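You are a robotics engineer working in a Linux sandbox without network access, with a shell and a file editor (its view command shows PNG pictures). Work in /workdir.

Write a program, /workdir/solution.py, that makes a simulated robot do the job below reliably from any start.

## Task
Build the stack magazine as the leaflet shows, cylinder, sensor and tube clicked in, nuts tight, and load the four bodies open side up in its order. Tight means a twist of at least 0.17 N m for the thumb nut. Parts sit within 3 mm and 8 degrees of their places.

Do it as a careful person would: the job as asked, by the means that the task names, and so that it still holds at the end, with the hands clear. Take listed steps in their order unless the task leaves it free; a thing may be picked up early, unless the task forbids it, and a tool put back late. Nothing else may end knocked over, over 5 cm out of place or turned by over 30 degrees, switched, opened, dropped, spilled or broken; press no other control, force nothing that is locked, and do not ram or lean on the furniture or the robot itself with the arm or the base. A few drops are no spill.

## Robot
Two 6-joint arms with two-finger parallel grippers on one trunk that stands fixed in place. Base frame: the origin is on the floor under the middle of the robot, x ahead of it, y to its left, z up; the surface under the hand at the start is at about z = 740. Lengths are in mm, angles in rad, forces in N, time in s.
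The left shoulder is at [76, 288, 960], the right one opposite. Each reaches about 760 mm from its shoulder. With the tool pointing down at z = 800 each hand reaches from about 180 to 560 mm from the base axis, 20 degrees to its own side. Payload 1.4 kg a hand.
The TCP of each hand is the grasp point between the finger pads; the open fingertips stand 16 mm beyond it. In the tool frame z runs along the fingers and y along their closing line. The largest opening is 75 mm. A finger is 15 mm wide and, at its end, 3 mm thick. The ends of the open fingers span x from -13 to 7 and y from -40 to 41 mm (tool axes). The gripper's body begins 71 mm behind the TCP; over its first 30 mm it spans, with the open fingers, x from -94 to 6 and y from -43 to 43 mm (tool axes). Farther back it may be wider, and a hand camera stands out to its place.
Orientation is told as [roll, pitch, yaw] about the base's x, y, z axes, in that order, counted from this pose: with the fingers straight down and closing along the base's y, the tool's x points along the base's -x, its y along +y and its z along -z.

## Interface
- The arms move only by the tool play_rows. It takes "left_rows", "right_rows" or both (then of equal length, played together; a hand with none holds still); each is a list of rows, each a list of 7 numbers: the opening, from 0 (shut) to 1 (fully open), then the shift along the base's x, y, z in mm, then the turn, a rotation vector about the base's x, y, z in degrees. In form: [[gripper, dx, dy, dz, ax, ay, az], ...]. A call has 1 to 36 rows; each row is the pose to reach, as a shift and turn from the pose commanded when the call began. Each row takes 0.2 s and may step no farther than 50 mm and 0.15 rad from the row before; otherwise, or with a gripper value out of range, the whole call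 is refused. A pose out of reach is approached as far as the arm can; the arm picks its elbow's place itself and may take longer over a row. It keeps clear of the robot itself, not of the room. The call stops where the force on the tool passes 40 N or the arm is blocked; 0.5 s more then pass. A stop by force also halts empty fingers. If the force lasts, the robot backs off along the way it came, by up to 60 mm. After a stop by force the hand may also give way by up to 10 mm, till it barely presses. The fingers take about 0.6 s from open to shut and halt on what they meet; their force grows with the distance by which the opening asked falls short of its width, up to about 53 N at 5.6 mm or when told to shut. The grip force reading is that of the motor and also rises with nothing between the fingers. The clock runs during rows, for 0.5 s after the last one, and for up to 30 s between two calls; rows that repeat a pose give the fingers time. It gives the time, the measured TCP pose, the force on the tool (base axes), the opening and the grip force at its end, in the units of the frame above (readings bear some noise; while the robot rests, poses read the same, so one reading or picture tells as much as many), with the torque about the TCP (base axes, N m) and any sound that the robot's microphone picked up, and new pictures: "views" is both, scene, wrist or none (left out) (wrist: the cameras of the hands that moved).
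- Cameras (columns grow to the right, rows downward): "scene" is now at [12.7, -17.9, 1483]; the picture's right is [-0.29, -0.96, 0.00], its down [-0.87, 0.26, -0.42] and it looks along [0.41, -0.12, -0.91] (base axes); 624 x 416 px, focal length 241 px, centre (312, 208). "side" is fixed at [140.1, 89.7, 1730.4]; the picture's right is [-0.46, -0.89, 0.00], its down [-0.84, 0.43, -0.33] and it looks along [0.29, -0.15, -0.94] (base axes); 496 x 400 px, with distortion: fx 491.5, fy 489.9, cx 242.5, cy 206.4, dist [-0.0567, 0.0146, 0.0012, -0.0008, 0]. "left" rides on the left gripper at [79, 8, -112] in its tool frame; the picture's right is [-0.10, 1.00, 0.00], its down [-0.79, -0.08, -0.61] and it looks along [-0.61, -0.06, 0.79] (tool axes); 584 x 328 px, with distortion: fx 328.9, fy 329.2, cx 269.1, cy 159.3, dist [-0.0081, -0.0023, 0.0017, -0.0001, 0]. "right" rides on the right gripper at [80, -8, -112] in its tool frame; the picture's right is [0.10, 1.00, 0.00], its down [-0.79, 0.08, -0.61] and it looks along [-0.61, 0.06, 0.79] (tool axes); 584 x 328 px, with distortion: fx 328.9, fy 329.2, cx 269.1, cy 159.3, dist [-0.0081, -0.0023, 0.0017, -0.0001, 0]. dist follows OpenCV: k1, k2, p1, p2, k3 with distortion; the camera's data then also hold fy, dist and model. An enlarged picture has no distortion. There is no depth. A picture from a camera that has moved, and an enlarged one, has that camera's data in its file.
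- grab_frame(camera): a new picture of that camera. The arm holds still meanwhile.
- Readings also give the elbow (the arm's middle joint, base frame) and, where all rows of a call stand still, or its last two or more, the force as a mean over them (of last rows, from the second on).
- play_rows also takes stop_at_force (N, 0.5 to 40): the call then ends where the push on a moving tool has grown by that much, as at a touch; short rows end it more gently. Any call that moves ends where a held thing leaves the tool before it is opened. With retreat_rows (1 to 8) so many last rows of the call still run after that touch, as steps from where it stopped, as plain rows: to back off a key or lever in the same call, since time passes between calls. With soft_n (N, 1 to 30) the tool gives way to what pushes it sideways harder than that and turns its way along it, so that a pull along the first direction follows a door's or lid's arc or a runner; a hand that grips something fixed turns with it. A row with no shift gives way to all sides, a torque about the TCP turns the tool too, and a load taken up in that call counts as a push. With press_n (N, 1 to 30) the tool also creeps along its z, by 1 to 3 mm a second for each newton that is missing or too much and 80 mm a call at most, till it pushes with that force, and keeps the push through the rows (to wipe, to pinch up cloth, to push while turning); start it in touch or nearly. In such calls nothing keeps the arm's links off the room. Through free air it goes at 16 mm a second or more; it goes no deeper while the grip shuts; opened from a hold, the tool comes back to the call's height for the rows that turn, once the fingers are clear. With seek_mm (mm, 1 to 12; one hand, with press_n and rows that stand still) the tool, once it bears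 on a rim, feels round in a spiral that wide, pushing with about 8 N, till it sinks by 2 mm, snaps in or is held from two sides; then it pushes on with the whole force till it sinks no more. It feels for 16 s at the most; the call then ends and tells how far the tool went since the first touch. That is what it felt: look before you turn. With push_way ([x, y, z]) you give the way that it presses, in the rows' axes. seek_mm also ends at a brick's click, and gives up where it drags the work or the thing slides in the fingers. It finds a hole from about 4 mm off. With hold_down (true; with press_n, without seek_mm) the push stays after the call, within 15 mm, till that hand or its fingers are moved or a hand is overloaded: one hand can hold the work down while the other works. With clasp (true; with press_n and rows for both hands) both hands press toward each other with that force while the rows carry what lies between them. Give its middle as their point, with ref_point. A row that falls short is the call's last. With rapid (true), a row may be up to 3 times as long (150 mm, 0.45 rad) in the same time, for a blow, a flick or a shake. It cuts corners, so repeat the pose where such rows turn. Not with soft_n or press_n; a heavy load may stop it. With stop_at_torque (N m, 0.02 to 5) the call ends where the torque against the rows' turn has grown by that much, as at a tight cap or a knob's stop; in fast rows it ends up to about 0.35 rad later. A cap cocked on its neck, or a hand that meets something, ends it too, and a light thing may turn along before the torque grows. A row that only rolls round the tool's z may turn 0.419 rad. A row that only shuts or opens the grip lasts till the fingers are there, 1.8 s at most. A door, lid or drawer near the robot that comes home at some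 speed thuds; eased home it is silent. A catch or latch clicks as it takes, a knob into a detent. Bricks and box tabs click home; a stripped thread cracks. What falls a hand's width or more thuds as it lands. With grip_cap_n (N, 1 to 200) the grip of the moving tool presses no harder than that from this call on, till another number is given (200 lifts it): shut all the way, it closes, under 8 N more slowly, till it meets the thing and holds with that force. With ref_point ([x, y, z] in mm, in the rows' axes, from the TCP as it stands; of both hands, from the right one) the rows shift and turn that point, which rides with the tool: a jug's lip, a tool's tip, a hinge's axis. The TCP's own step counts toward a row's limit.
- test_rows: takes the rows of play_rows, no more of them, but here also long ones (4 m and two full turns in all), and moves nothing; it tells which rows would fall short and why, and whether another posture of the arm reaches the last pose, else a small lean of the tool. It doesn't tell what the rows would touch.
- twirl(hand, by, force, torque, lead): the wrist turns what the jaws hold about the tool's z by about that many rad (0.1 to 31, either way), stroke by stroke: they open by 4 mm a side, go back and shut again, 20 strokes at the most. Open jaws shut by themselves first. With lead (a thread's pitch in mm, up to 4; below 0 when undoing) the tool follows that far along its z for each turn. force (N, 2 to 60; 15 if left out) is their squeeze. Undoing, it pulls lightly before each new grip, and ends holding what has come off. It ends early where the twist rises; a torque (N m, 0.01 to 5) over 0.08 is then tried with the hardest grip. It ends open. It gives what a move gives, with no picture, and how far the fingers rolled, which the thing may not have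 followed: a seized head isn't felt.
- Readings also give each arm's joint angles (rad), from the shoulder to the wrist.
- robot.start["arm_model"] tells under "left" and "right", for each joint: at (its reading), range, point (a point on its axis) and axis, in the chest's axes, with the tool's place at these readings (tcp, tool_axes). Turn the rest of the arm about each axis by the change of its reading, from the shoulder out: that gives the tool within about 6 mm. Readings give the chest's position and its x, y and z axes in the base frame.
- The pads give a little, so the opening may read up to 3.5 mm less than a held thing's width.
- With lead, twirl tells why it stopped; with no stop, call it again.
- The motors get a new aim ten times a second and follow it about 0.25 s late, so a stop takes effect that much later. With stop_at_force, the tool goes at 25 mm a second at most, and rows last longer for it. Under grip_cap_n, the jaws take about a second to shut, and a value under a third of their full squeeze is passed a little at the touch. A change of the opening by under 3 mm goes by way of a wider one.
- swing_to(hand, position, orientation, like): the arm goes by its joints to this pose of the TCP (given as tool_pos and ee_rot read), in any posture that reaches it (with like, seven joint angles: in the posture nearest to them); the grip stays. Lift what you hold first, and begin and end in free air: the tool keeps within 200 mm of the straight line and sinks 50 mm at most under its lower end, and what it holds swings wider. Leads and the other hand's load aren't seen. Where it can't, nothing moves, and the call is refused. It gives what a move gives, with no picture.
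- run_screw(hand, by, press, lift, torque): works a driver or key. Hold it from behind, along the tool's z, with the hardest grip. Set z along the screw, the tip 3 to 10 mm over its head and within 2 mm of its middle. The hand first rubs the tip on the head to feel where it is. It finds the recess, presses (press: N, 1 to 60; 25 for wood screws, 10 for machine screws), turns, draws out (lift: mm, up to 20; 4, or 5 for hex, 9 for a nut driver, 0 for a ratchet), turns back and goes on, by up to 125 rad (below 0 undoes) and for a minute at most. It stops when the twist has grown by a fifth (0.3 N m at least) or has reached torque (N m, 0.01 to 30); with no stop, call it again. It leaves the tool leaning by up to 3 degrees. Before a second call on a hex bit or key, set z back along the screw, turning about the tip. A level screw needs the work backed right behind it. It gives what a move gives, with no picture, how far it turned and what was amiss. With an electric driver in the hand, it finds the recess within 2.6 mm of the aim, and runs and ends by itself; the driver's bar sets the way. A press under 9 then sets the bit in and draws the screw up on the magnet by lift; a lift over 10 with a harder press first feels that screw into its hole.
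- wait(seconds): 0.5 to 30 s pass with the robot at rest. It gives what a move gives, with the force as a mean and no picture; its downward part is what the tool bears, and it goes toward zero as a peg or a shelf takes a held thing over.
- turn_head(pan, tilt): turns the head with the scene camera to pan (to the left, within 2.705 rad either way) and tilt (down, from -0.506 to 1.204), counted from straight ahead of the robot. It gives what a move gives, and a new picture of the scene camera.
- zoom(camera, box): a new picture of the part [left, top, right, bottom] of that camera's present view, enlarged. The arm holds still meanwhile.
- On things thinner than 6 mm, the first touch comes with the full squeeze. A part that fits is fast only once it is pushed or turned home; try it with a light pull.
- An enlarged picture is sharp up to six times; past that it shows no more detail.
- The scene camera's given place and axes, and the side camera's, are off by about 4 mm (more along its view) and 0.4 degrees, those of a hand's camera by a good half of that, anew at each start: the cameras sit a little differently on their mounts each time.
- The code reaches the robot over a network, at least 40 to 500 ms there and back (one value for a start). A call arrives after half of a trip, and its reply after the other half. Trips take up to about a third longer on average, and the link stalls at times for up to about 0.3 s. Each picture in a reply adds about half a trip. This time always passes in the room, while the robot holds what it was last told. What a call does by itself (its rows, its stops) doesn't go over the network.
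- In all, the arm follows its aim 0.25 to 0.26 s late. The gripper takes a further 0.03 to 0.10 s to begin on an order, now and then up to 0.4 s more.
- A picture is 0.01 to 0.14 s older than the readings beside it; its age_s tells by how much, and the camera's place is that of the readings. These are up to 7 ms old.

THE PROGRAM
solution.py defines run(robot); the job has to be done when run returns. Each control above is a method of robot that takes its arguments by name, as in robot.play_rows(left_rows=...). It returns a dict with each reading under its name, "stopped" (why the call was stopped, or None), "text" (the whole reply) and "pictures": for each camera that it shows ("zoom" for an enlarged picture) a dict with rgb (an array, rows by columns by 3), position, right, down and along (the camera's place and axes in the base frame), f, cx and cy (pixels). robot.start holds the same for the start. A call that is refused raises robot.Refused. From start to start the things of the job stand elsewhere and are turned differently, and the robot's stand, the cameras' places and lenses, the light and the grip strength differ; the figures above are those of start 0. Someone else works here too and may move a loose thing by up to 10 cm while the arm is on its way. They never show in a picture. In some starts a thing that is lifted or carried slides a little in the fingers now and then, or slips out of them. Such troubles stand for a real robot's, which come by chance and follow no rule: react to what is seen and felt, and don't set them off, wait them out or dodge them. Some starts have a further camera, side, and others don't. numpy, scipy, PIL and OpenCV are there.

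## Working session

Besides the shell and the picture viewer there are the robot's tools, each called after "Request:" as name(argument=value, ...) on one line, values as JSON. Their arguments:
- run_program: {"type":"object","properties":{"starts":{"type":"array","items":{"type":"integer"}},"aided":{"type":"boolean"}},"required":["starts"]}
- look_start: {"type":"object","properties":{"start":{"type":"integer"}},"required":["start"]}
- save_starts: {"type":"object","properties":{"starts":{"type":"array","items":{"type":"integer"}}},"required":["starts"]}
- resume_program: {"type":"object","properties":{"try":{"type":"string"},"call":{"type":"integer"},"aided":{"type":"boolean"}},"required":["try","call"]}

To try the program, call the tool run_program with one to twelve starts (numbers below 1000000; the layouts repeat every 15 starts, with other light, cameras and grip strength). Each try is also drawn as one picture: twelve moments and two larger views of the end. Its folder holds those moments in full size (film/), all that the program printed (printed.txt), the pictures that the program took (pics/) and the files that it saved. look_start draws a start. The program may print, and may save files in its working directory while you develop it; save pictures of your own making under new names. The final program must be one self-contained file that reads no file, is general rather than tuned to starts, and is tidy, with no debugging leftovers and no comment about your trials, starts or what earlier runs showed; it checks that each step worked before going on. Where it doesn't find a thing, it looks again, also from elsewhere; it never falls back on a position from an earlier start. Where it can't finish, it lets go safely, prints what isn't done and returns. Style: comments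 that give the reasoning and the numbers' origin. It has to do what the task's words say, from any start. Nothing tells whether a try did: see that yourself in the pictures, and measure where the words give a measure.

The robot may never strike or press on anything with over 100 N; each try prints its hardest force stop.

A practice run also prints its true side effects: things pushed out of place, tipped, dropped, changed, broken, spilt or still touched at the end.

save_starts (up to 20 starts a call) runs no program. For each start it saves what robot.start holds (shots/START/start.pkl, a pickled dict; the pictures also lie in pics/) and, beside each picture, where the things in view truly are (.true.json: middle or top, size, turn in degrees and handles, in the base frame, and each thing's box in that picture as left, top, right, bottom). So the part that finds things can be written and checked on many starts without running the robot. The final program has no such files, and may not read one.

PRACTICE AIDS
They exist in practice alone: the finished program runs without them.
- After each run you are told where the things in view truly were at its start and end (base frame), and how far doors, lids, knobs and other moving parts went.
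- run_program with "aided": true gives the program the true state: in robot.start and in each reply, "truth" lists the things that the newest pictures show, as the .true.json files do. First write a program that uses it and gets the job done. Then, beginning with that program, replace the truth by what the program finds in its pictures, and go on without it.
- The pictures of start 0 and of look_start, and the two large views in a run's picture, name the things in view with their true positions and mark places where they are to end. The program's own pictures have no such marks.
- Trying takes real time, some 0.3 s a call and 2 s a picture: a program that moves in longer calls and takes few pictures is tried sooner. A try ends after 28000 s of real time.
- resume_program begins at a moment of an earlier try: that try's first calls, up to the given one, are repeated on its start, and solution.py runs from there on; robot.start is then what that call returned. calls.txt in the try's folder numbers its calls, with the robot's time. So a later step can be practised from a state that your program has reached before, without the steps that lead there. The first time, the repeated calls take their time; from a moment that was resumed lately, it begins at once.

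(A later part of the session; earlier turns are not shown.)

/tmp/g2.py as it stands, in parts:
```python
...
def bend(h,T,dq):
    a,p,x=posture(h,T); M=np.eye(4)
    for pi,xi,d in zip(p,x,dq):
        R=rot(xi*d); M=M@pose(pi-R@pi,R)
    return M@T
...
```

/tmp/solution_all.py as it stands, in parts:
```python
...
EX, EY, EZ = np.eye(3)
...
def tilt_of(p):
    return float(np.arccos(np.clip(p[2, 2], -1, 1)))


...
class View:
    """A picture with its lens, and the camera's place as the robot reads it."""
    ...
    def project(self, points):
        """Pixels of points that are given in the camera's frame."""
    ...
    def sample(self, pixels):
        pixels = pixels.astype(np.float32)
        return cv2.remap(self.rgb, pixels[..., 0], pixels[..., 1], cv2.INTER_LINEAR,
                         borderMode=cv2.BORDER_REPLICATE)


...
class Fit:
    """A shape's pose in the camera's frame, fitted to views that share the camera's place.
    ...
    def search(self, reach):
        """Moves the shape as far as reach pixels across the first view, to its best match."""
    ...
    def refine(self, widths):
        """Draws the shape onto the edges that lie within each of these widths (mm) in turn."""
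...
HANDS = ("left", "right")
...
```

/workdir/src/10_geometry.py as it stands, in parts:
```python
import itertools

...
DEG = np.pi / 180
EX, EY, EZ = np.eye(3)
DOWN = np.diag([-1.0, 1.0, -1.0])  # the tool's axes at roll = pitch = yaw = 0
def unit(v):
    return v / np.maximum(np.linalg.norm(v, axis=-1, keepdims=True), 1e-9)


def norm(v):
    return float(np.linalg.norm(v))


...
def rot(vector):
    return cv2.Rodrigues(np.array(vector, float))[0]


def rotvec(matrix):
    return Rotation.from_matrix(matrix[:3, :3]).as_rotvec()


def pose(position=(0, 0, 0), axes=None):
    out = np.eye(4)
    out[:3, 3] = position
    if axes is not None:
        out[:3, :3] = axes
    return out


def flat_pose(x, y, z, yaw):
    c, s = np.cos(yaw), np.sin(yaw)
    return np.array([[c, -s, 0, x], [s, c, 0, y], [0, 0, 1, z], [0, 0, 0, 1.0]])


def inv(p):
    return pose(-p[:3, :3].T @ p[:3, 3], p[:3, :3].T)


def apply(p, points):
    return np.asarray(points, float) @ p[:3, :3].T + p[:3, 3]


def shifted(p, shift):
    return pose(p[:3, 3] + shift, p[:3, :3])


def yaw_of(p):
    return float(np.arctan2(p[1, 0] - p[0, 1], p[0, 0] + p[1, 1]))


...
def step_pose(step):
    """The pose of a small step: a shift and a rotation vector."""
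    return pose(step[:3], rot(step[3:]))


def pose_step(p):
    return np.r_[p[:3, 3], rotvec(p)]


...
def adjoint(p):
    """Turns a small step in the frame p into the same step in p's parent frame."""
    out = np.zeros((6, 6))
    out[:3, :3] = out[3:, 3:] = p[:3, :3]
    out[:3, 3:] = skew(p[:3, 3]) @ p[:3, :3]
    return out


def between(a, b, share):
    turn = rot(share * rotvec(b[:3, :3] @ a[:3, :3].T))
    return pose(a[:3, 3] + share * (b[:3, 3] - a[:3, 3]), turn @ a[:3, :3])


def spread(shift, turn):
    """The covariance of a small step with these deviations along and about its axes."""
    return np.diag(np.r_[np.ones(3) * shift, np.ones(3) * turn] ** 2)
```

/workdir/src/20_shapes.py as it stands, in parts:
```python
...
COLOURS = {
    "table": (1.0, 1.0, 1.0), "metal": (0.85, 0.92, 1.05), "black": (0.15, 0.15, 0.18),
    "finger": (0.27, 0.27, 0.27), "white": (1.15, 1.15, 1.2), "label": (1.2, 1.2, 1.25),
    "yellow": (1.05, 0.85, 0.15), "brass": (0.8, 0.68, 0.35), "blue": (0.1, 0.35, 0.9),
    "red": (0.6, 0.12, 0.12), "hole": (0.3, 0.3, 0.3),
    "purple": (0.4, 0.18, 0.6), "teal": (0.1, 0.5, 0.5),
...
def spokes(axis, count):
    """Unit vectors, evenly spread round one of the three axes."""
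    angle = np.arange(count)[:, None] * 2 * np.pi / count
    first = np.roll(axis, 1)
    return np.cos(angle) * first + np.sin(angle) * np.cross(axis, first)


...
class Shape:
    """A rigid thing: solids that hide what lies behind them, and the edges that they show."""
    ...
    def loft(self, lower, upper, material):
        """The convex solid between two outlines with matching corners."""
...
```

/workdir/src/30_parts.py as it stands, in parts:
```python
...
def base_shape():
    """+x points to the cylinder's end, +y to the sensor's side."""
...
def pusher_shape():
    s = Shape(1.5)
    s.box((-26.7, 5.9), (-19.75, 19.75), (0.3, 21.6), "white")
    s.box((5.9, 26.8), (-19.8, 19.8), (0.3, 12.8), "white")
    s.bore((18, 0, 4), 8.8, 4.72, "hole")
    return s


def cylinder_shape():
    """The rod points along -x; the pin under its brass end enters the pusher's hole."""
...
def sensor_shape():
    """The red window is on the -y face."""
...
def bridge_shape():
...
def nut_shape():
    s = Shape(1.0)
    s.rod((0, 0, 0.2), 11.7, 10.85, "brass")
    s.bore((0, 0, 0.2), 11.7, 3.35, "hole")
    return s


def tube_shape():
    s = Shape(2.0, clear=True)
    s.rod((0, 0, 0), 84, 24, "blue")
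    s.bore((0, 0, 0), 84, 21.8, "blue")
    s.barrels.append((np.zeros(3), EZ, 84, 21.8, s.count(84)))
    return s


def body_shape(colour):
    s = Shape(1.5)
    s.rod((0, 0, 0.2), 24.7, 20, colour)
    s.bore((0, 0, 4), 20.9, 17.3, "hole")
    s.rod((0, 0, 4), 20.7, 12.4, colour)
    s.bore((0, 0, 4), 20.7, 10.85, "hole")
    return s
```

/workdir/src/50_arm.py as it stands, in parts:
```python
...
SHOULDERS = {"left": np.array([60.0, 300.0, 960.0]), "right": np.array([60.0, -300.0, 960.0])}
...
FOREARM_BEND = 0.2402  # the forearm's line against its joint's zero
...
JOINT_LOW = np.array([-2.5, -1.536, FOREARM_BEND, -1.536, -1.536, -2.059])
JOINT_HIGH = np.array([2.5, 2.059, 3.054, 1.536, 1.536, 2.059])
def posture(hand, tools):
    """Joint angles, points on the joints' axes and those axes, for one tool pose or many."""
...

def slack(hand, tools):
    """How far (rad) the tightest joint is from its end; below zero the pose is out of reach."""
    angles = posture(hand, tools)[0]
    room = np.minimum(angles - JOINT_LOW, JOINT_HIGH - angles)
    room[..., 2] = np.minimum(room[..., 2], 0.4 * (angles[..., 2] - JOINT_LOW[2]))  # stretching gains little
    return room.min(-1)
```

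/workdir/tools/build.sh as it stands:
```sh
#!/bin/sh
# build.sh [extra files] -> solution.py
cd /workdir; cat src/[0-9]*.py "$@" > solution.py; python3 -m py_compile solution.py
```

View /tmp/a.png

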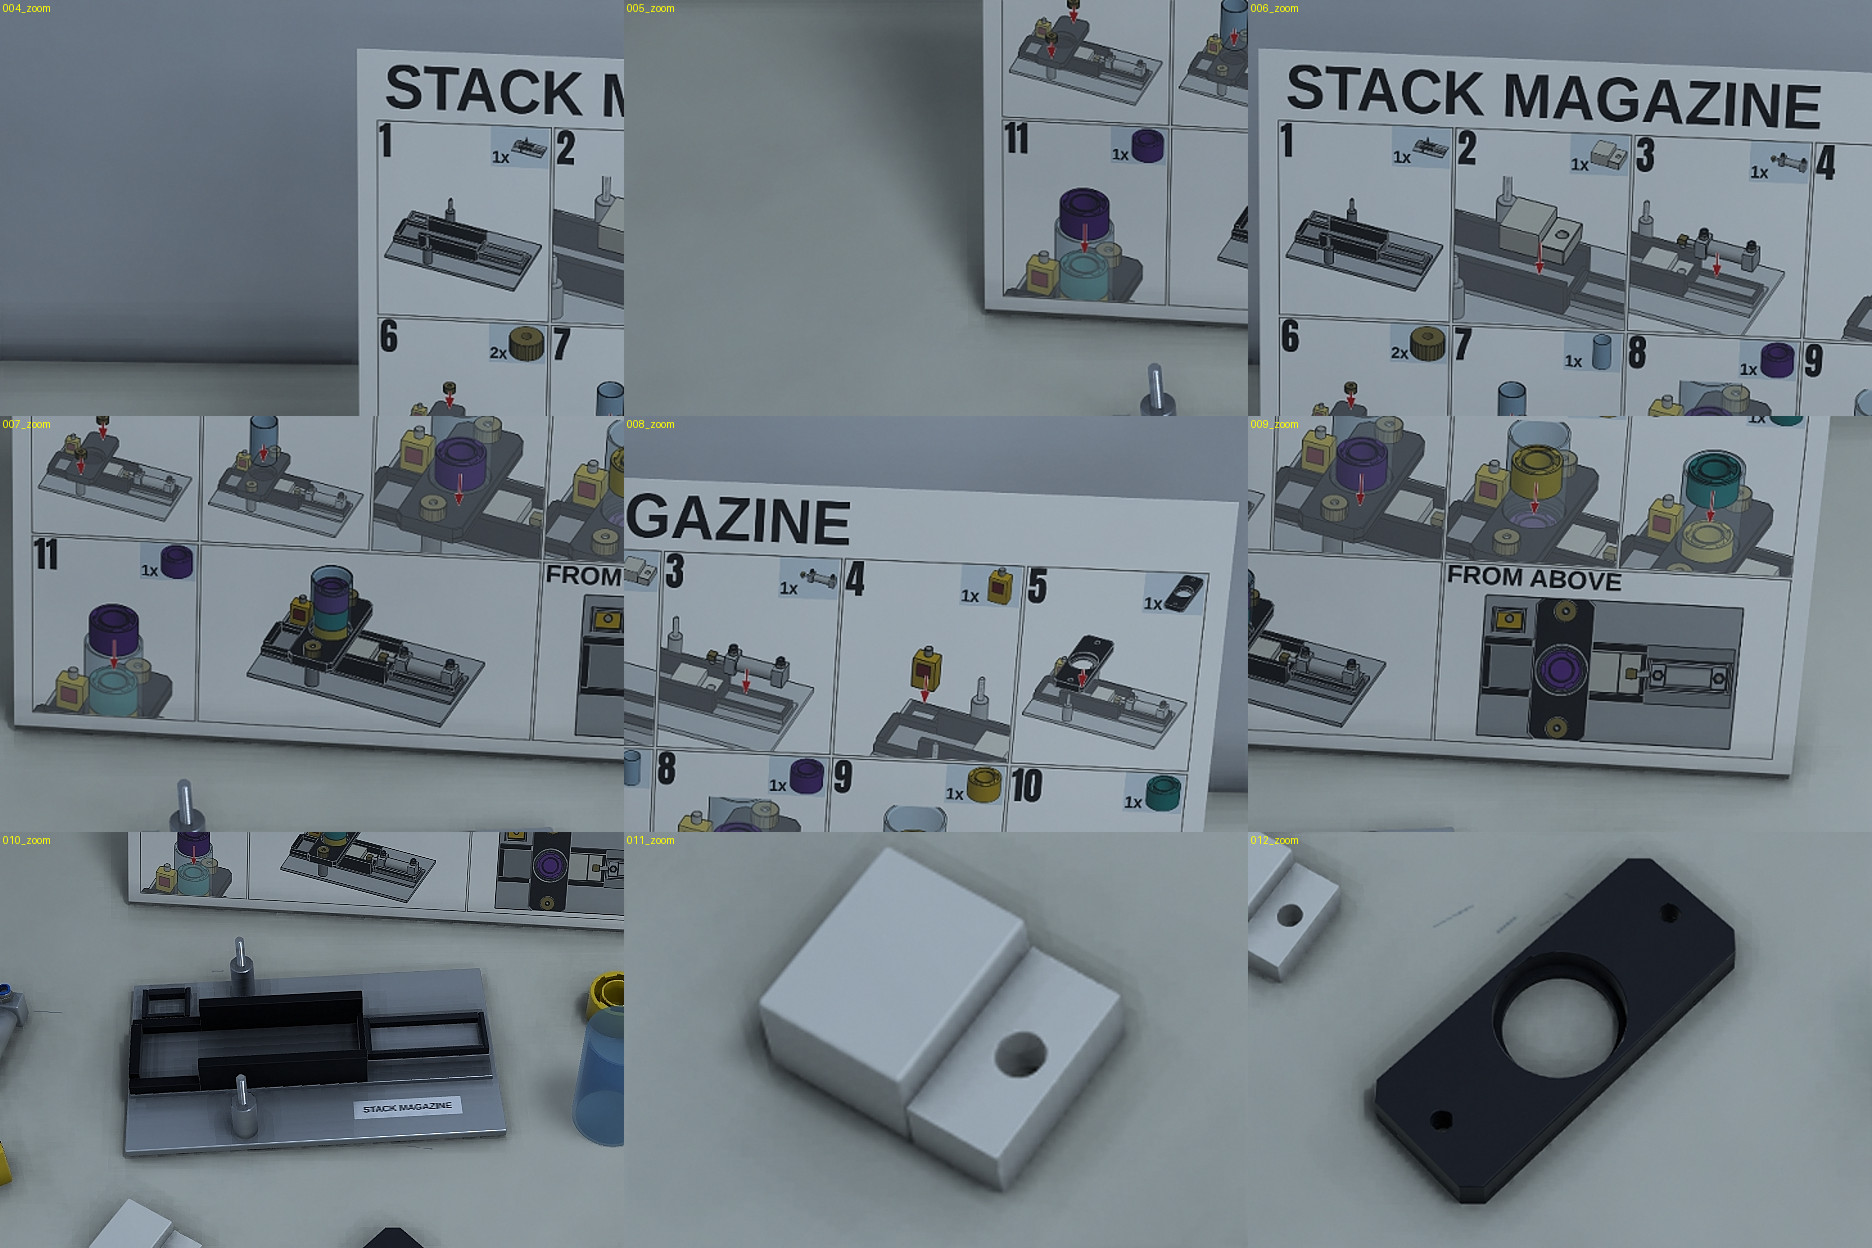

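```bash
cd /workdir; python3 - <<'E'
s=open('src/50_arm.py').read()
s=s[:s.index("def slack(")]
s+='''def bend(tool, points, axes, turns):
    """The tool's pose after the joints have turned by so much."""
    for point, axis, turn in zip(points[::-1], axes[::-1], turns[::-1]):
        turning = rot(turn * axis)
        tool = pose(point - turning @ point, turning) @ tool
    return tool


# ---------------------------------------------------------------------------
# The hand, in the tool's frame.
# ---------------------------------------------------------------------------

FULL_OPENING = 75.0
# A finger's cross sections, fitted to its outline in the hand's pictures: z, the x of its far
# edge, and its thickness. The edge on the camera's side is straight.
FINGER_SECTIONS = ((15.4, -4.7, 2.7), (6.7, -13.5, 4.35), (-10.8, -25.5, 7.35),
                   (-47.5, -54.8, 22.7), (-52.0, -75.0, 28.0))
FINGER_EDGE = 5.9


def hand_shape(opening):
    s = Shape(1.5)
    s.box((-104, 10), (-70, 70), (-85, -50), "finger")
    s.points, s.tangents = s.points[:0], s.tangents[:0]  # the palm only hides things
    for way in (-1, 1):
        pad = way * opening / 2
        rings = [np.array([(FINGER_EDGE, pad, z), (x, pad, z), (x, pad + way * thick, z),
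                           (FINGER_EDGE, pad + way * thick, z)]) for z, x, thick in FINGER_SECTIONS]
        for lower, upper in zip(rings, rings[1:]):
            s.loft(lower, upper, "finger")
    return s


def hand_points(opening):
    """Points that hem in the hand: on the fingertips, on the fingers' roots, and on the rest."""
    def fingers(heights, spacing):
        points = []
        for z in heights:
            far = np.interp(-z, (-16, -7, 11, 44, 58), (-7, -15, -28, -60, -104))
            thick = np.interp(-z, (-16, -7, 11, 52), (3, 4.4, 7.4, 28))
            points += itertools.product(np.linspace(far, 7, int((7 - far) / spacing) + 2),
                                        np.outer((-1, 1), (opening / 2, opening / 2 + thick)).flat, [z])
        return np.array(points)

    palm = list(itertools.product(np.linspace(-104, 8, 7), np.linspace(-68, 68, 8), [-58]))
    camera = list(itertools.product((70, 86, 102), (-24, 0, 24), (-102, -130)))
    wrist = [(-44, 0, z) + radius * spokes(EZ, 20) for z, radius in ((-145, 60), (-160, 85), (-230, 85))]
    return fingers(range(16, -12, -3), 4), fingers(range(-17, -53, -7), 8), np.vstack([palm, camera, *wrist])
'''
open('src/50_arm.py','w').write(s)
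E
cat > src/60_world.py <<'E'


# ---------------------------------------------------------------------------
# What is known of the room.
# ---------------------------------------------------------------------------

TABLE_Z = 740.0


class Trouble(Exception):
    """A step didn't work. The job looks at the table anew and tries it again."""


class Belief:
    """A Kalman filter over the things' places and the errors of the arms and the head."""

    def __init__(self):
        self.mean, self.cov = np.zeros(0), np.zeros((0, 0))

    def add(self, deviations):
        """Makes room for further unknowns and gives their numbers."""
        block = len(self.mean) + np.arange(len(deviations))
        self.mean, self.cov = np.pad(self.mean, (0, len(block))), np.pad(self.cov, (0, len(block)))
        self.fade(block, 0, deviations)
        return block

    def fade(self, block, kept, deviations):
        """Keeps that share of what is known of some unknowns, and adds fresh doubt."""
        self.mean[block] *= kept
        self.cov[block] *= kept
        self.cov[:, block] *= kept
        self.cov[block, block] += np.square(deviations)

    def absorb(self, slopes, expected, found, miss):
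        """Takes in a fit whose covariance shrank from expected to found. miss() tells how far
        the fit lies from the belief; repeating the step makes up for the large turns."""
        gain = self.cov @ slopes.T @ np.linalg.inv(expected)
        left = miss() - slopes @ gain @ miss()
        for k in range(3):
            self.mean += gain @ (miss() - left * (k > 0))
        self.cov -= gain @ (expected - found) @ gain.T


class Thing:
    """A thing that lies on the table in the attitude rest, or sits at seat in the frame of host."""

    def __init__(self, belief, kind, place):
        self.belief, self.kind, self.shape = belief, kind, KINDS[kind].shape
        self.block = belief.add(np.zeros(3))  # x, y, yaw
        self.host = self.seat = None
        self.lay(place, 10, 10 * DEG)

    def lay(self, place, shift, turn):
        """Notes a new place on the table, good to that shift and turn."""
        self.host = self.seat = None
        self.rest = min(KINDS[self.kind].rests(place), key=lambda rest: norm(rest[2, :3] - place[2, :3]))
        flat = place @ inv(self.rest)
        self.belief.fade(self.block, 0, (shift, shift, turn))
        self.belief.mean[self.block] = flat[0, 3], flat[1, 3], yaw_of(flat)

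    def doubt(self, shift, turn):
        self.belief.fade((self.host or self).block, 1, (shift, shift, turn))

    @property
    def place(self):
        if self.host:
            return self.host.place @ self.seat
        x, y, yaw = self.belief.mean[self.block]
        return flat_pose(x, y, TABLE_Z, yaw) @ self.rest

    def slopes(self):
        """How the thing moves in the room with each of the belief's unknowns."""
        if self.host:
            return self.host.slopes()
        out = np.zeros((6, len(self.belief.mean)))
        out[:, self.block] = adjoint(pose((*self.belief.mean[self.block[:2]], 0)))[:, [0, 1, 5]]
        return out


class Relief:
    """A map of how high things stand. What is free in it can be reached from straight above."""

    CELL = 2.0
    ORIGIN = np.array([0.0, -800.0])
    # Room to spare (beside, beneath) for the fingertips, the fingers' roots and the rest of the hand.
    MARGINS = ((2, 1.5), (6, 4), (14, 8))

    def __init__(self, items):
        top = np.full((550, 800), TABLE_Z, np.float32)
        hulls = [apply(place, solid.corners) for shape, place in items for solid in shape.solids]
        for corners in sorted(hulls, key=lambda corners: corners[:, 2].max()):
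            cells = np.rint((corners[:, :2] - self.ORIGIN) / self.CELL).astype(np.int32)
            cv2.fillConvexPoly(top, cv2.convexHull(cells[:, ::-1].copy()), float(corners[:, 2].max()))
        self.layers = []
        for beside, beneath in self.MARGINS:
            disc = cv2.getStructuringElement(cv2.MORPH_ELLIPSE, (int(2 * beside / self.CELL) + 1,) * 2)
            self.layers.append(cv2.dilate(top, disc) + beneath)

    def height(self, points, layer):
        cells = np.rint((points[..., :2] - self.ORIGIN) / self.CELL).astype(int)
        cells = np.clip(cells, 0, np.array(self.layers[0].shape) - 1)
        return self.layers[layer][cells[..., 0], cells[..., 1]]

    def clearance(self, tools, groups):
        """How far the tool could sink from each pose; groups has its points for each margin."""
        tools, room = np.asarray(tools), []
        for layer, points in enumerate(groups):
            if len(points):
                points = points @ np.swapaxes(tools[..., :3, :3], -1, -2) + tools[..., None, :3, 3]
                room.append((points[..., 2] - self.height(points, layer)).min(-1))
        return np.min(room, 0)
E
cat > src/70_robot.py <<'E'


# ---------------------------------------------------------------------------
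# The robot: cameras that measure, and arms that go where the belief says they truly are.
# ---------------------------------------------------------------------------

class Camera:
    """A camera whose true place differs from its reading by unknowns of the belief."""

    def __init__(self, cell, name):
        self.cell, self.name, self.belief = cell, name, cell.belief
        self.view = View(cell.robot.start["pictures"][name])  # the newest whole picture

    def frame(self):
        self.view = View(self.cell.robot.grab_frame(camera=self.name)["pictures"][self.name])
        return self.view

    def close_up(self, points, margin):
        """An enlarged picture of these points in the camera's frame, and margin mm round them."""
        pixels = self.view.project(points) + 0.5
        size = self.view.size
        span = np.ptp(pixels, axis=0) + 2 * margin * self.view.f / points[:, 2].mean()
        span = size * np.clip((span / size).max(), 1 / 6, 1)  # past six times there is no more detail
        corner = np.clip((pixels.min(0) + pixels.max(0) - span) / 2, 0, size - span)
        box = [float(v) for v in (*corner, *(corner + span))]
        return View(self.cell.robot.zoom(camera=self.name, box=box)["pictures"]["zoom"])

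    def fit(self, views, thing, reach=1.0, start=None):
        """Fits a thing where the belief expects it, searching reach times as far as it may be off."""
        eye, eye_slopes = self.eye(views[0])
        guess = inv(eye) @ thing.place
        slopes = adjoint(inv(thing.place)) @ (thing.slopes() - eye_slopes)
        cov = slopes @ self.belief.cov @ slopes.T + spread(0.15, 0.1 * DEG)
        others = self.cell.items(without=thing, near=(eye[:3, 3], thing))
        others = [(shape, inv(thing.place) @ place) for shape, place in others]
        fit = Fit(views, thing.shape, guess, cov,
                  lambda place: [(shape, place @ p) for shape, p in others] + self.own_items(), start)
        fit.slopes, fit.expected, fit.thing = slopes, cov, thing
        doubt = reach * (3 * np.sqrt(np.linalg.eigvalsh(cov[:3, :3]).max()) + 2)
        if doubt > 4:
            fit.search(doubt * views[0].f[0] / max(guess[2, 3], 60))
        return fit.refine([4, 2.5] * (doubt > 10) + [1.5, 0.8, 0.4])

    def believe(self, fit):
        def miss():
            return pose_step(inv(fit.thing.place) @ self.eye(fit.views[0])[0] @ fit.place)

        self.belief.absorb(fit.slopes, fit.expected, fit.cov, miss)


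class Head(Camera):
    def __init__(self, cell):
        super().__init__(cell, "scene")
        self.block = self.belief.add((4, 4, 7, 0.4 * DEG, 0.4 * DEG, 0.4 * DEG))  # as the task tells

    def eye(self, view):
        """The camera's true pose, and how it moves in the room with each unknown."""
        eye = view.pose @ step_pose(self.belief.mean[self.block])
        slopes = np.zeros((6, len(self.belief.mean)))
        slopes[:, self.block] = adjoint(eye)
        return eye, slopes

    def own_items(self):
        return []


class Arm(Camera):
    """An arm with its hand and camera.

    Its readings miss the truth by up to 6 degrees. A zero error and a slight gain error in each
    joint and a shift of its foot explain that but for a rest of about 0.6 mm and 0.15 degrees,
    which changes slowly as it moves.
    """

    MIDDLE = np.array([0, 0.6, 1.4, 1.0, 0, 0])  # a usual posture, from which the gain errors count
    REST = np.array([0.6, 0.6, 0.6, 0.15 * DEG, 0.15 * DEG, 0.15 * DEG])

    def __init__(self, cell, hand):
        super().__init__(cell, hand)
        self.zeros, self.gains, self.foot, self.rest = map(
            self.belief.add, ([2 * DEG] * 6, [0.008] * 6, [8.0] * 3, self.REST))
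        self.take(cell.robot.start)
        self.given_mount = self.mount = inv(self.reading) @ self.view.pose
        self.opening = FULL_OPENING  # as ordered
        self.held = self.grip = None  # the thing in the fingers, and its pose in the tool's frame

    def take(self, reply):
        self.reply = reply
        axes = Rotation.from_euler("xyz", reply[self.name + "_ee_rot"]).as_matrix() @ DOWN
        self.reading = pose(reply[self.name + "_tool_pos"], axes)
        self.width = reply[self.name + "_gripper_width"]

    def true(self, reading):
        angles, points, axes = posture(self.name, reading)
        mean = self.belief.mean
        tool = bend(reading, points, axes, mean[self.zeros] + mean[self.gains] * (angles - self.MIDDLE))
        return shifted(tool, mean[self.foot]) @ step_pose(mean[self.rest])

    def reading_for(self, tool):
        reading = tool
        for _ in range(4):
            reading = reading @ inv(self.true(reading)) @ tool
        return reading

    @property
    def tool(self):
        return self.true(self.reading)

    def eye(self, view):
        """The camera's true pose, and how it moves in the room with each unknown."""
        reading = view.pose @ inv(self.given_mount)
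        tool = self.true(reading)
        angles = posture(self.name, reading)[0]
        _, points, axes = posture(self.name, shifted(tool, -self.belief.mean[self.foot]))
        slopes = np.zeros((6, len(self.belief.mean)))
        slopes[:, self.zeros] = np.c_[np.cross(points + self.belief.mean[self.foot], axes), axes].T
        slopes[:, self.gains] = slopes[:, self.zeros] * (angles - self.MIDDLE)
        slopes[:3, self.foot] = np.eye(3)
        slopes[:, self.rest] = adjoint(tool)
        return tool @ self.mount, slopes

    def own_items(self, held=True):
        items = [(cached_hand(round(self.width)), inv(self.mount))]
        if held and self.held:
            items.append((self.held.shape, inv(self.mount) @ self.grip))
        return items

    def slack(self, tools):
        """How far (rad) the tightest joint is from its end; below zero the pose is out of reach."""
        tools = np.array(tools)
        tools[..., :3, 3] -= self.belief.mean[self.foot]
        angles = posture(self.name, tools)[0]
        bent = angles[..., 2] - FOREARM_BEND
        angles = angles - self.belief.mean[self.zeros]
        room = np.minimum(angles - JOINT_LOW, JOINT_HIGH - angles).min(-1)
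        # The last of the stretching gains little reach, so it counts less.
        return np.minimum(room, 0.4 * np.minimum(bent, angles[..., 2] - FOREARM_BEND))

    def call(self, control, **arguments):
        before = self.reading
        reply = getattr(self.cell.robot, control)(**arguments)
        for arm in self.cell.arms:
            arm.take(reply)
        step = pose_step(inv(before) @ self.reading)
        kept = np.exp(-0.01 - norm(step[:3]) / 150 - norm(step[3:]) / 0.6)
        self.belief.fade(self.rest, kept, self.REST * np.sqrt(1 - kept ** 2))
        if self.name in reply.get("pictures", {}):
            self.view = View(reply["pictures"][self.name])
            self.reading = self.view.pose @ inv(self.given_mount)  # steadier than the tool's own reading
        return reply

    def play(self, steps, **options):
        """Plays rows, each a shift and a rotation vector."""
        rows = [[float(v) for v in (self.opening / FULL_OPENING, *step[:3], *step[3:] / DEG)] for step in steps]
        return self.call("play_rows", **{self.name + "_rows": rows}, **options)

    def follow(self, path, pace=30.0, look=False, **options):
        """Moves along true poses at up to pace mm a row, easing in and out."""
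        path = [self.reading] + [self.reading_for(tool) for tool in path]
        steps = [pose_step(inv(a) @ b) for a, b in zip(path, path[1:])]
        # Rows may turn by 0.15 rad, so 0.1 rad counts as much as 30 mm.
        marks = np.cumsum([0] + [max(norm(s[:3]), 300 * norm(s[3:]), 1e-3) for s in steps])
        count = int(np.ceil(marks[-1] / pace)) + 2 * (marks[-1] > 10)
        speeds = np.minimum(np.minimum(np.arange(count) + 1, count - np.arange(count)), 3)
        poses = []
        for mark in np.cumsum(speeds) / speeds.sum() * marks[-1]:
            k = min(np.searchsorted(marks, mark), len(steps))
            poses.append(between(path[k - 1], path[k], (mark - marks[k - 1]) / (marks[k] - marks[k - 1])))
        origin = path[0]
        while poses:
            batch, poses = poses[:28], poses[28:]  # under half a turn in one call
            rows = [np.r_[p[:3, 3] - origin[:3, 3], rotvec(p[:3, :3] @ origin[:3, :3].T)] for p in batch]
            if not poses:
                rows.append(rows[-1])  # so that it has come to rest for the picture
            reply = self.play(rows, **options, **({"views": "wrist"} if look and not poses else {}))
            origin = batch[-1]
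            if reply["stopped"] or norm(self.reading[:3, 3] - origin[:3, 3]) > 15:
                raise Trouble(f"the {self.name} arm was held up: {reply['stopped']}")

    def open(self, opening, **options):
        self.opening = min(opening, FULL_OPENING)
        return self.play(np.zeros((2, 6)), **options)

    def raised(self, tool, height):
        """The pose that much higher, drawn back toward the shoulder if the reach is too short."""
        tool = shifted(tool, height * EZ)
        back = unit((SHOULDERS[self.name] - tool[:3, 3]) * [1, 1, 0])
        options = [shifted(tool, back * k) for k in range(0, 200, 5)]
        slack = self.slack(options)
        return options[np.argmax(slack >= min(0.04, slack.max()))]

    def sweep(self, a, b):
        """Poses from a to b with all joints turning evenly, so that each of them is in reach."""
        a, b = self.reading_for(a), self.reading_for(b)
        angles, points, axes = posture(self.name, a)
        turns = posture(self.name, b)[0] - angles
        shares = np.linspace(0, 1, int(np.abs(turns).max() / 0.06) + 2)
        return [self.true(bend(a, points, axes, share * turns)) for share in shares[:-1]] + [self.true(b)]

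    def travel(self, goal, **options):
        """Goes up, across and down to goal, by the lowest way that is well clear of everything."""
        relief = self.cell.relief(without=self.held)
        points = np.vstack(hand_points(max(self.opening, self.width)))
        if self.held:
            points = np.r_[points, apply(self.grip, self.held.shape.corners)]
        groups = ((), (), points)
        ends = self.tool, goal
        lifts = [np.clip(8 - relief.clearance(end, groups), 0, 250) for end in ends]
        tops = [end[2, 3] + lift for end, lift in zip(ends, lifts)]
        for level in range(int(min(tops)), 1100, 15):
            a, b = (self.raised(end, max(top, level) - end[2, 3]) for end, top in zip(ends, tops))
            across = self.sweep(a, b)
            if relief.clearance(across, groups).min() > 3:
                return self.follow(across + [goal], **options)
        raise Trouble(f"the {self.name} arm finds no free way")


@functools.lru_cache(None)
def cached_hand(opening):
    return hand_shape(opening)
E
sed -i 's/^import itertools/import functools\nimport itertools/' src/10_geometry.py
```

```text
(no output)
```

```bash
cd /workdir; cat >> src/30_parts.py <<'E'


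class Kind:
    """A kind of part: its shape, how many turns about its upright leave it the same, and its holds.

    A hold is the point to put the pads on, the line along which they close, the width there and
    a cost. Holds that cost 1 or more serve only to move the part about on the table.
    """

    def __init__(self, shape, symmetry, *holds):
        self.shape, self.holds = shape, holds
        self.spins = np.array([flat_pose(0, 0, 0, 2 * np.pi * k / symmetry) for k in range(symmetry)])
        self.height = shape.corners[:, 2].max()
        self.radius = np.linalg.norm(shape.corners[:, :2], axis=1).max()


ROUND = 24
BODY_COLOURS = ("purple", "yellow", "teal")
KINDS = {
    "base": Kind(base_shape(), 1),
    # In the channel there is room for the fingers only on the pusher's high block.
    "pusher": Kind(pusher_shape(), 1, ((-10.4, 0, 20.5), EX, 33, 0), ((0, 0, 8), EX, 54, 1.2),
                   ((-5, 0, 9), EY, 40, 1)),
    "cylinder": Kind(cylinder_shape(), 1, ((40.4, 0, 14.5), EY, 22, 0), ((-17.4, 0, 14.5), EY, 22, 0.3),
                     ((11.5, 0, 9), EY, 18, 1)),
    "sensor": Kind(sensor_shape(), 1, ((0, 0, 21), EX, 24, 0), ((0, 0, 21), EY, 16, 0.2)),
    "bridge": Kind(bridge_shape(), 2, ((0, 0, 8), EX, 56, 0)),
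    "nut": Kind(nut_shape(), ROUND, ((0, 0, 8), EY, 22, 0)),
    "tube": Kind(tube_shape(), ROUND, ((0, 0, 40), EY, 48, 0)),
    # The fingers don't fit into the tube, so they leave a body's lower half free.
    **{colour + " body": Kind(body_shape(colour), ROUND, ((0, 0, 20), EY, 40, 0), ((0, 0, 10), EY, 40, 1))
       for colour in BODY_COLOURS},
}
E
python3 - <<'E'
s=open('/workdir/src/60_world.py').read()
a=s.index("    def lay(self"); b=s.index("    def doubt(")
s=s[:a]+'''    def lay(self, place, shift, turn):
        """Notes a new place on the table, good to that shift and turn."""
        self.host = self.seat = None
        self.rest = pose((0, 0, place[2, 3]), place[:3, :3])
        self.belief.fade(self.block, 0, (shift, shift, turn))
        self.belief.mean[self.block[:2]] = place[:2, 3]

'''+s[b:]
s=s.replace("return flat_pose(x, y, TABLE_Z, yaw) @ self.rest","return flat_pose(x, y, 0, yaw) @ self.rest")
s=s.replace('''    def __init__(self, belief, kind, place):
        self.belief, self.kind, self.shape = belief, kind, KINDS[kind].shape
''','''    def __init__(self, belief, name, place):
        self.belief, self.name, self.kind, self.shape = belief, name, KINDS[name], KINDS[name].shape
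''')
open('/workdir/src/60_world.py','w').write(s)
s=open('/workdir/src/70_robot.py').read()
s=s.replace('''        self.given_mount = self.mount = inv(self.reading) @ self.view.pose
''','''        start, model = cell.robot.start, cell.robot.start["arm_model"][hand]
        tool = (pose(start["chest position"], np.transpose(start["chest axes"]))
                @ pose(model["tcp"], np.transpose(model["tool_axes"])))
        self.given_mount = self.mount = pose_of(inv(tool) @ self.view.pose)
''').replace("pose_of(inv(tool) @ self.view.pose)","step_pose(pose_step(inv(tool) @ self.view.pose))")
s=s.replace('''    def slack(self, tools):''','''    def find_fingers(self):
        """Measures where the camera sits on the hand, by the outline of the open fingers."""
        cov = adjoint(self.given_mount) @ spread((2, 2, 3), 0.25 * DEG) @ adjoint(self.given_mount).T
        fit = Fit([self.view], hand_shape(FULL_OPENING), inv(self.given_mount), cov)
        fit.search(20).refine([2, 1, 0.6, 0.4])
        if fit.support > 0.8:
            self.mount = inv(fit.place)
        return fit.support > 0.8

    def look_at_held(self, views, doubt=1.0):
        """Measures how the held thing lies in the fingers. The pads centre it and square it."""
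        cov = spread(np.multiply((1, 0.3, 1), doubt), np.multiply((0.5, 1.5, 0.5), doubt * DEG))
        cov = adjoint(inv(self.grip)) @ cov @ adjoint(inv(self.grip)).T
        fit = Fit(views, self.held.shape, inv(self.mount) @ self.grip, cov, lambda _: self.own_items(False))
        return fit.search((2 + 2 * doubt) * views[0].f[0] / 140).refine([1.5, 0.8, 0.4, 0.25])

    def slack(self, tools):''')
open('/workdir/src/70_robot.py','w').write(s)
E
cat > src/75_cell.py <<'E'


class Cell:
    """The robot and all that it knows of its table."""

    def __init__(self, robot):
        self.robot, self.belief = robot, Belief()
        self.head = Head(self)
        self.arms = [Arm(self, hand) for hand in HANDS]
        self.things = []
        self.fixtures = []  # shapes and poses of what must not be touched

    def items(self, without=None, near=None):
        """Shapes and poses of the things that aren't held; with near = (eye, thing), only of
        those that may hide that thing or show right behind it."""
        held = [arm.held for arm in self.arms]
        things = [t for t in self.things if t is not without and t not in held]
        if near:
            eye, target = near[0], near[1].place[:3, 3]
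            line = target + np.outer(np.linspace(-0.1, 0.2, 7), eye - target)
            things = [t for t in things if np.linalg.norm((line - t.place[:3, 3])[:, :2], axis=1).min()
                      < t.kind.radius + near[1].kind.radius + 10]
        return [(t.shape, t.place) for t in things]

    def relief(self, without=None):
        return Relief(self.items(without) + self.fixtures)
E
cat > src/80_plan.py <<'E'


# ---------------------------------------------------------------------------
# Planning: which hand takes a part, and how.
# ---------------------------------------------------------------------------

PAD = np.array([-1.0, 0.0, 10.0])  # the point of the pads that takes hold, 6 mm from their end
ROOM_TO_TAKE, ROOM_TO_LEAVE = 14.0, 8.0  # how much wider than the part the fingers stand
LEAST_SLACK = 0.05  # rad


class Grips:
    """Ways to hold a part: the tool's poses in the part's frame, each with a width and a cost.

    The hand may lean about its closing line, which is what gives it the reach for far things.
    ups are the upward directions, in the part's frame, where it is taken and where it is left.
    """

    def __init__(self, holds, ups, lean=55 * DEG):
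        tools, self.widths, self.costs = [], [], []
        for (point, axis, width, cost), way, angle in itertools.product(holds, (1, -1), range(0, 360, 10)):
            y = way * axis
            z = rot(angle * DEG * y) @ -EZ
            if max(np.dot(ups, z)) > -np.cos(lean) or max(np.abs(np.dot(ups, y))) > 0.1:
                continue
            axes = np.c_[np.cross(y, z), y, z]
            for rise in (0, 1.5, 3, 4.5):
                tools.append(pose(point + rise * unit(np.sum(ups, 0)) - axes @ PAD, axes))
                self.widths.append(width)
                self.costs.append(cost + rise / 10)
        self.tools = np.reshape(tools, (-1, 4, 4))
        self.widths, self.costs = np.array(self.widths), np.array(self.costs)

    def rate(self, arm, places, hover, relief=None, room=0.0):
        """The cost of each grip at each of the part's places: infinite if out of reach or blocked."""
        tools = np.asarray(places)[..., None, :, :] @ self.tools
        slack = np.minimum(arm.slack(tools), arm.slack(pose(hover * EZ) @ tools) + 0.02)
        lean = np.arccos(np.clip(-tools[..., 2, 2], -1, 1))
        costs = np.where(slack > LEAST_SLACK, (lean / (35 * DEG)) ** 2 + 0.04 / np.maximum(slack, 0.01), np.inf)
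        for width in set(self.widths) if relief else ():
            chosen = np.isfinite(costs) & (self.widths == width)
            if chosen.any():
                clear = relief.clearance(tools[chosen], cached_points(min(width + room, FULL_OPENING))) >= 0
                costs[chosen] += np.where(clear, 0, np.inf)
        return costs


class Move:
    """One hand takes a thing with the tool at hold (in the thing's frame) and leaves it at goal."""

    def __init__(self, arm, hold, width, goal, cost):
        self.arm, self.hold, self.width, self.goal, self.cost = arm, hold, width, goal, cost


def plan_move(cell, thing, goal, holds, hover, lean=55 * DEG):
    """The best move of a thing to goal, or None. lean is the most that the hand may lean there."""
    here, there = thing.place @ thing.kind.spins, goal @ thing.kind.spins
    if abs(thing.place[2, 2]) < 0.9:
        here = here[np.abs(here[:, 2, 1]) < 0.1]
    grips = Grips(holds, (here[0, 2, :3], goal[2, :3]))
    upright = grips.tools[:, :3, 2] @ -goal[2, :3] > np.cos(lean + DEG)
    reliefs = cell.relief(), cell.relief(without=thing)
    best = None
    for arm in cell.arms if upright.any() else ():
        take = grips.rate(arm, here, 35, reliefs[0], ROOM_TO_TAKE)
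        leave = grips.rate(arm, there, hover, reliefs[1], ROOM_TO_LEAVE)
        costs = np.where(upright, take.min(0) + leave.min(0) + grips.costs, np.inf)
        k = costs.argmin()
        if costs[k] < (best.cost if best else np.inf):
            spin = inv(thing.place) @ here[take[:, k].argmin()]
            best = Move(arm, spin @ grips.tools[k], grips.widths[k], there[leave[:, k].argmin()] @ inv(spin), costs[k])
    return best
E
cat >> src/70_robot.py <<'E'


@functools.lru_cache(None)
def cached_points(opening):
    return hand_points(opening)
E
sed -i 's/points = np.vstack(hand_points(max(self.opening, self.width)))/points = np.vstack(cached_points(round(max(self.opening, self.width))))/' src/70_robot.py
mkdir -p dev; cat > dev/shim.py <<'E'


# ======================= development shim (not part of the final program) =======================
import pickle, time, traceback
np.set_printoptions(suppress=True, precision=2, linewidth=170)
NAMES={'magazine base':'base','pusher block':'pusher','tube bridge':'bridge','feed cylinder':'cylinder','light sensor':'sensor','thumb nut':'nut','stack tube':'tube','wide-bore cylinder body':'body'}
class Shim:
    def __init__(s,robot):
        s.r=robot; s.start=robot.start; s.Refused=robot.Refused; s.log=[]; s.truth=robot.start.get('truth'); s.t=0; s.n=0
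    def __getattr__(s,name):
        def f(**k):
            r=getattr(s.r,name)(**k); s.n+=1
            s.log.append((name,k,r)); s.t=r.get('t',s.t)
            if r.get('truth'): s.truth=r['truth']
            return r
        return f
    def save(s,extra=None): pickle.dump((s.start,s.log,extra),open('log.pkl','wb'))
def tpose(t): return flat_pose(t['centre'][0],t['centre'][1],t['foot_top_z'][0],t['yaw']*DEG)
def true_of(cell,thing,place=None):
    place=thing.place if place is None else place
    c=[t for t in cell.robot.truth or [] if NAMES.get(t['name'])==thing.name.split()[-1]]
    return min(c,key=lambda t:norm(np.subtract(t['centre'],place[:3,3]))) if c else None
def fmt(p): return f'{p[:3,3]} yaw {yaw_of(p)/DEG:.1f} tilt {tilt_of(p)/DEG:.1f}'
def tfmt(t): return t and f"{t['centre'][:2]} z{t['foot_top_z']} yaw {t['yaw']} tilt {t['tilt']}"
def stepf(p): s=pose_step(p); return f'{s[:3]} {s[3:]/DEG}'
def status(arm,tag=''):
    r=arm.reply; h=arm.name
    print(f"[{arm.cell.robot.n} t={r['t']}] {tag} {h} tool {arm.tool[:3,3]} F {r[h+'_wrist_force']} M {r[h+'_moment']} w {r[h+'_gripper_width']} gf {r[h+'_gripper_force']} stop {r['stopped']}",
          {k:v for k,v in r.items() if not k.startswith(('left_','right_','chest','head','pictures','text','truth','stopped')) and k!='t'})
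def truth_survey(cell):
    cell.robot.turn_head(pan=0.0,tilt=1.0); v=cell.head.frame()
    for t in cell.robot.truth:
        if t['name'] in NAMES:
            n=NAMES[t['name']]
            if n=='body':
                c=v.sample(v.project(apply(inv(v.pose),[[np.add(t['centre'],(-14,0,5))]])))[0,0]
                n=min(BODY_COLOURS,key=lambda k:norm(unit(np.array(COLOURS[k]))-unit(c)))+' body'
            th=Thing(cell.belief,n,tpose(t)); th.lay(tpose(t),3,3*DEG); cell.things.append(th)
        else:
            s=Shape(50)
            for k in range(8): s.box((-215,215),(-100+k*193/8,100),(0,265*(k+1)/8),'white')
            cell.fixtures.append((s,tpose(t)))
    s=Shape(500); s.box((0,1100),(425,800),(0,900),'white'); cell.fixtures.append((s,pose((0,0,740))))
    print([t.name for t in cell.things])
E
cat > dev/e1.py <<'E'
def sight(arm,thing,views,tag=''):
    t0=time.process_time(); f=arm.fit(views,thing); before=inv(f.guess)@f.place
    if f.support>0.6: arm.believe(f)
    print(f'  sight {tag} {thing.name} sup {f.support:.2f} len {f.length:.0f} innov {stepf(before)} -> {fmt(thing.place)} | {tfmt(true_of(arm.cell,thing))} cpu {time.process_time()-t0:.2f}')
    return f
def park(arm): arm.travel(pose((230,310*np.sign(SHOULDERS[arm.name][1]),980),DOWN))
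def look_pose(arm,target,roll,lean,height):
    for back in range(0,300,10):
        out=unit((target-SHOULDERS[arm.name])*[1,1,0]); az=np.arctan2(out[1],out[0])
        T=pose(target+height*EZ-back*out,rot(az*EZ)@rot(-lean*EY)@rot(roll*EZ)@DOWN)
        if arm.slack(T)>0.1: return T
def main(robot):
    cell=Cell(robot)
    for arm in cell.arms: print('fingers',arm.find_fingers(),stepf(inv(arm.given_mount)@arm.mount),arm.given_mount[:3,3])
    for arm in cell.arms: arm.follow(arm.sweep(arm.tool,pose((230,310*np.sign(SHOULDERS[arm.name][1]),980),DOWN))); status(arm,'park')
    truth_survey(cell); base=cell.things[0]; arm=cell.arms[0]
    for roll,lean,h in ((0,.3,150),(1.2,.2,130),(-1.2,.2,130),(0,.1,100)):
        arm.travel(look_pose(arm,base.place[:3,3],roll,lean,h),look=True); status(arm,'look')
        f=sight(arm,base,[arm.view])
    print(cell.belief.mean[arm.zeros]/DEG,cell.belief.mean[arm.foot])
    for d in [(0,0,0),(.3,0,0),(.3,0,0),(-.3,0,0),(-1,0,0),(0,.3,0),(0,.3,0),(0,-.3,0),(0,-1,0),(0,0,.3),(0,0,-.5),(0,0,-1),(0,0,-10),(0,0,10),(3,3,0),(0,0,0)]:
        r0=arm.reading; c0=f.place
        arm.play(np.array([[*d,0,0,0.]]*2),views='wrist')
        f=sight(arm,base,[arm.view]); R=base.place[:3,:3]
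        t0=base.place@inv(c0)@inv(arm.mount); t1=base.place@inv(f.place)@inv(arm.mount)
        print('STEP',d,'read',arm.reading[:3,3]-r0[:3,3],rotvec(arm.reading@inv(r0))/DEG,'seen',t1[:3,3]-t0[:3,3],rotvec(t1@inv(t0))/DEG,arm.reply['left_wrist_force'])
    park(arm)
def run(robot):
    robot=Shim(robot)
    try: main(robot)
    except Exception: traceback.print_exc(); print(traceback.format_exc())
    robot.save()
E
tools/build.sh dev/shim.py dev/e1.py
```

```text
(no output)
```

Request:
run_program(starts=[14], aided=true)

```text
start 14: the program ran to its end; ended at 11 s after 5 calls; force stops 0; side effects: none; picture: runs/009_start14/film.png
truly, at the start (base frame, mm): magazine base middle [468.0, 61.0, 771.0], turned 96.0 degrees; pusher block middle [364.0, 253.0, 751.0], turned -7.0 degrees; tube bridge middle [312.0, 88.0, 747.0], turned -26.0 degrees; wide-bore cylinder body middle [462.0, -210.0, 752.0], turned 32.0 degrees; wide-bore cylinder body middle [306.0, -192.0, 752.0], turned -154.0 degrees; wide-bore cylinder body middle [384.0, -217.0, 752.0], turned 58.0 degrees; wide-bore cylinder body middle [333.0, -364.0, 752.0], turned 59.0 degrees; feed cylinder middle [476.0, 217.0, 756.0], turned 1.0 degrees; light sensor middle [335.0, -75.0, 761.0], turned -115.0 degrees; thumb nut middle [302.0, -22.0, 746.0], turned -25.0 degrees; thumb nut middle [298.0, -280.0, 746.0], turned -85.0 degrees; stack tube middle [506.0, -120.0, 782.0], turned 54.0 degrees
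truly, at the end (base frame, mm): magazine base middle [468.0, 61.0, 771.0], turned 96.0 degrees; pusher block middle [364.0, 253.0, 751.0], turned -7.0 degrees; tube bridge middle [312.0, 88.0, 747.0], turned -26.0 degrees; wide-bore cylinder body middle [462.0, -210.0, 752.0], turned 32.0 degrees; wide-bore cylinder body middle [306.0, -192.0, 752.0], turned -154.0 degrees; wide-bore cylinder body middle [384.0, -217.0, 752.0], turned 58.0 degrees; wide-bore cylinder body middle [333.0, -364.0, 752.0], turned 59.0 degrees; feed cylinder middle [476.0, 217.0, 756.0], turned 1.0 degrees; light sensor middle [335.0, -75.0, 761.0], turned -115.0 degrees; thumb nut middle [302.0, -22.0, 746.0], turned -25.0 degrees; thumb nut middle [298.0, -280.0, 746.0], turned -85.0 degrees; stack tube middle [506.0, -120.0, 782.0], turned 54.0 degrees; magazine leaflet middle [709.0, 77.0, 873.0], turned -102.0 degrees
fingers True [1.45 2.86 0.31] [-0.1   0.03 -0.06] [  79.83    7.63 -111.68]
fingers True [-0.37 -1.44 -5.55] [-0.01  0.02 -0.03] [  79.15   -7.4  -112.02]
[1 t=3.4] park left tool [230.  310.8 979.2] F [0.5, -0.7, 1.4] M [0.09, 0.02, -0.02] w 75.1 gf 0.0 stop None {"left joints allow a turn about the tool's z of": [2.094, -2.269]}
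[2 t=5.4] park right tool [ 230.8 -309.6  979.9] F [2.0, 1.1, 1.0] M [-0.02, 0.01, 0.0] w 74.9 gf 0.1 stop None {"right joints allow a turn about the tool's z of": [2.269, -2.094]}
['base', 'pusher', 'bridge', 'purple body', 'yellow body', 'teal body', 'purple body', 'cylinder', 'sensor', 'nut', 'nut', 'tube']
[5 t=10.8] look left tool [468.7   61.12 891.27] F [-4.1, 2.1, -0.4] M [-0.03, -0.03, 0.01] w 75.1 gf 0.1 stop None {"left joints allow a turn about the tool's z of": [2.094, -2.094]}
Traceback (most recent call last):
  File "solution.py", line 1236, in run
    try: main(robot)
         ~~~~^^^^^^^
  File "solution.py", line 1225, in main
    f=sight(arm,base,[arm.view])
  File "solution.py", line 1208, in sight
    t0=time.process_time(); f=arm.fit(views,thing); before=inv(f.guess)@f.place
                              ~~~~~~~^^^^^^^^^^^^^
  File "solution.py", line 862, in fit
    return fit.refine([4, 2.5] * (doubt > 10) + [1.5, 0.8, 0.4])
                      ~~~~~~~~~^~~~~~~~~~~~~~
TypeError: can't multiply sequence by non-int of type 'numpy.bool'
Traceback (most recent call last):
  File "solution.py", line 1236, in run
    try: main(robot)
         ~~~~^^^^^^^
  File "solution.py", line 1225, in main
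    f=sight(arm,base,[arm.view])
  File "solution.py", line 1208, in sight
    t0=time.process_time(); f=arm.fit(views,thing); before=inv(f.guess)@f.place
                              ~~~~~~~^^^^^^^^^^^^^
  File "solution.py", line 862, in fit
    return fit.refine([4, 2.5] * (doubt > 10) + [1.5, 0.8, 0.4])
                      ~~~~~~~~~^~~~~~~~~~~~~~
TypeError: can't multiply sequence by non-int of type 'numpy.bool'
```

```bash
cd /workdir; sed -i 's/return fit.refine(\[4, 2.5\] \* (doubt > 10) + \[1.5, 0.8, 0.4\])/return fit.refine([width for width in (4, 2.5, 1.5, 0.8, 0.4) if width < max(2, doubt \/ 3)])/' src/70_robot.py; tools/build.sh dev/shim.py dev/e1.py
```

```text
(no output)
```

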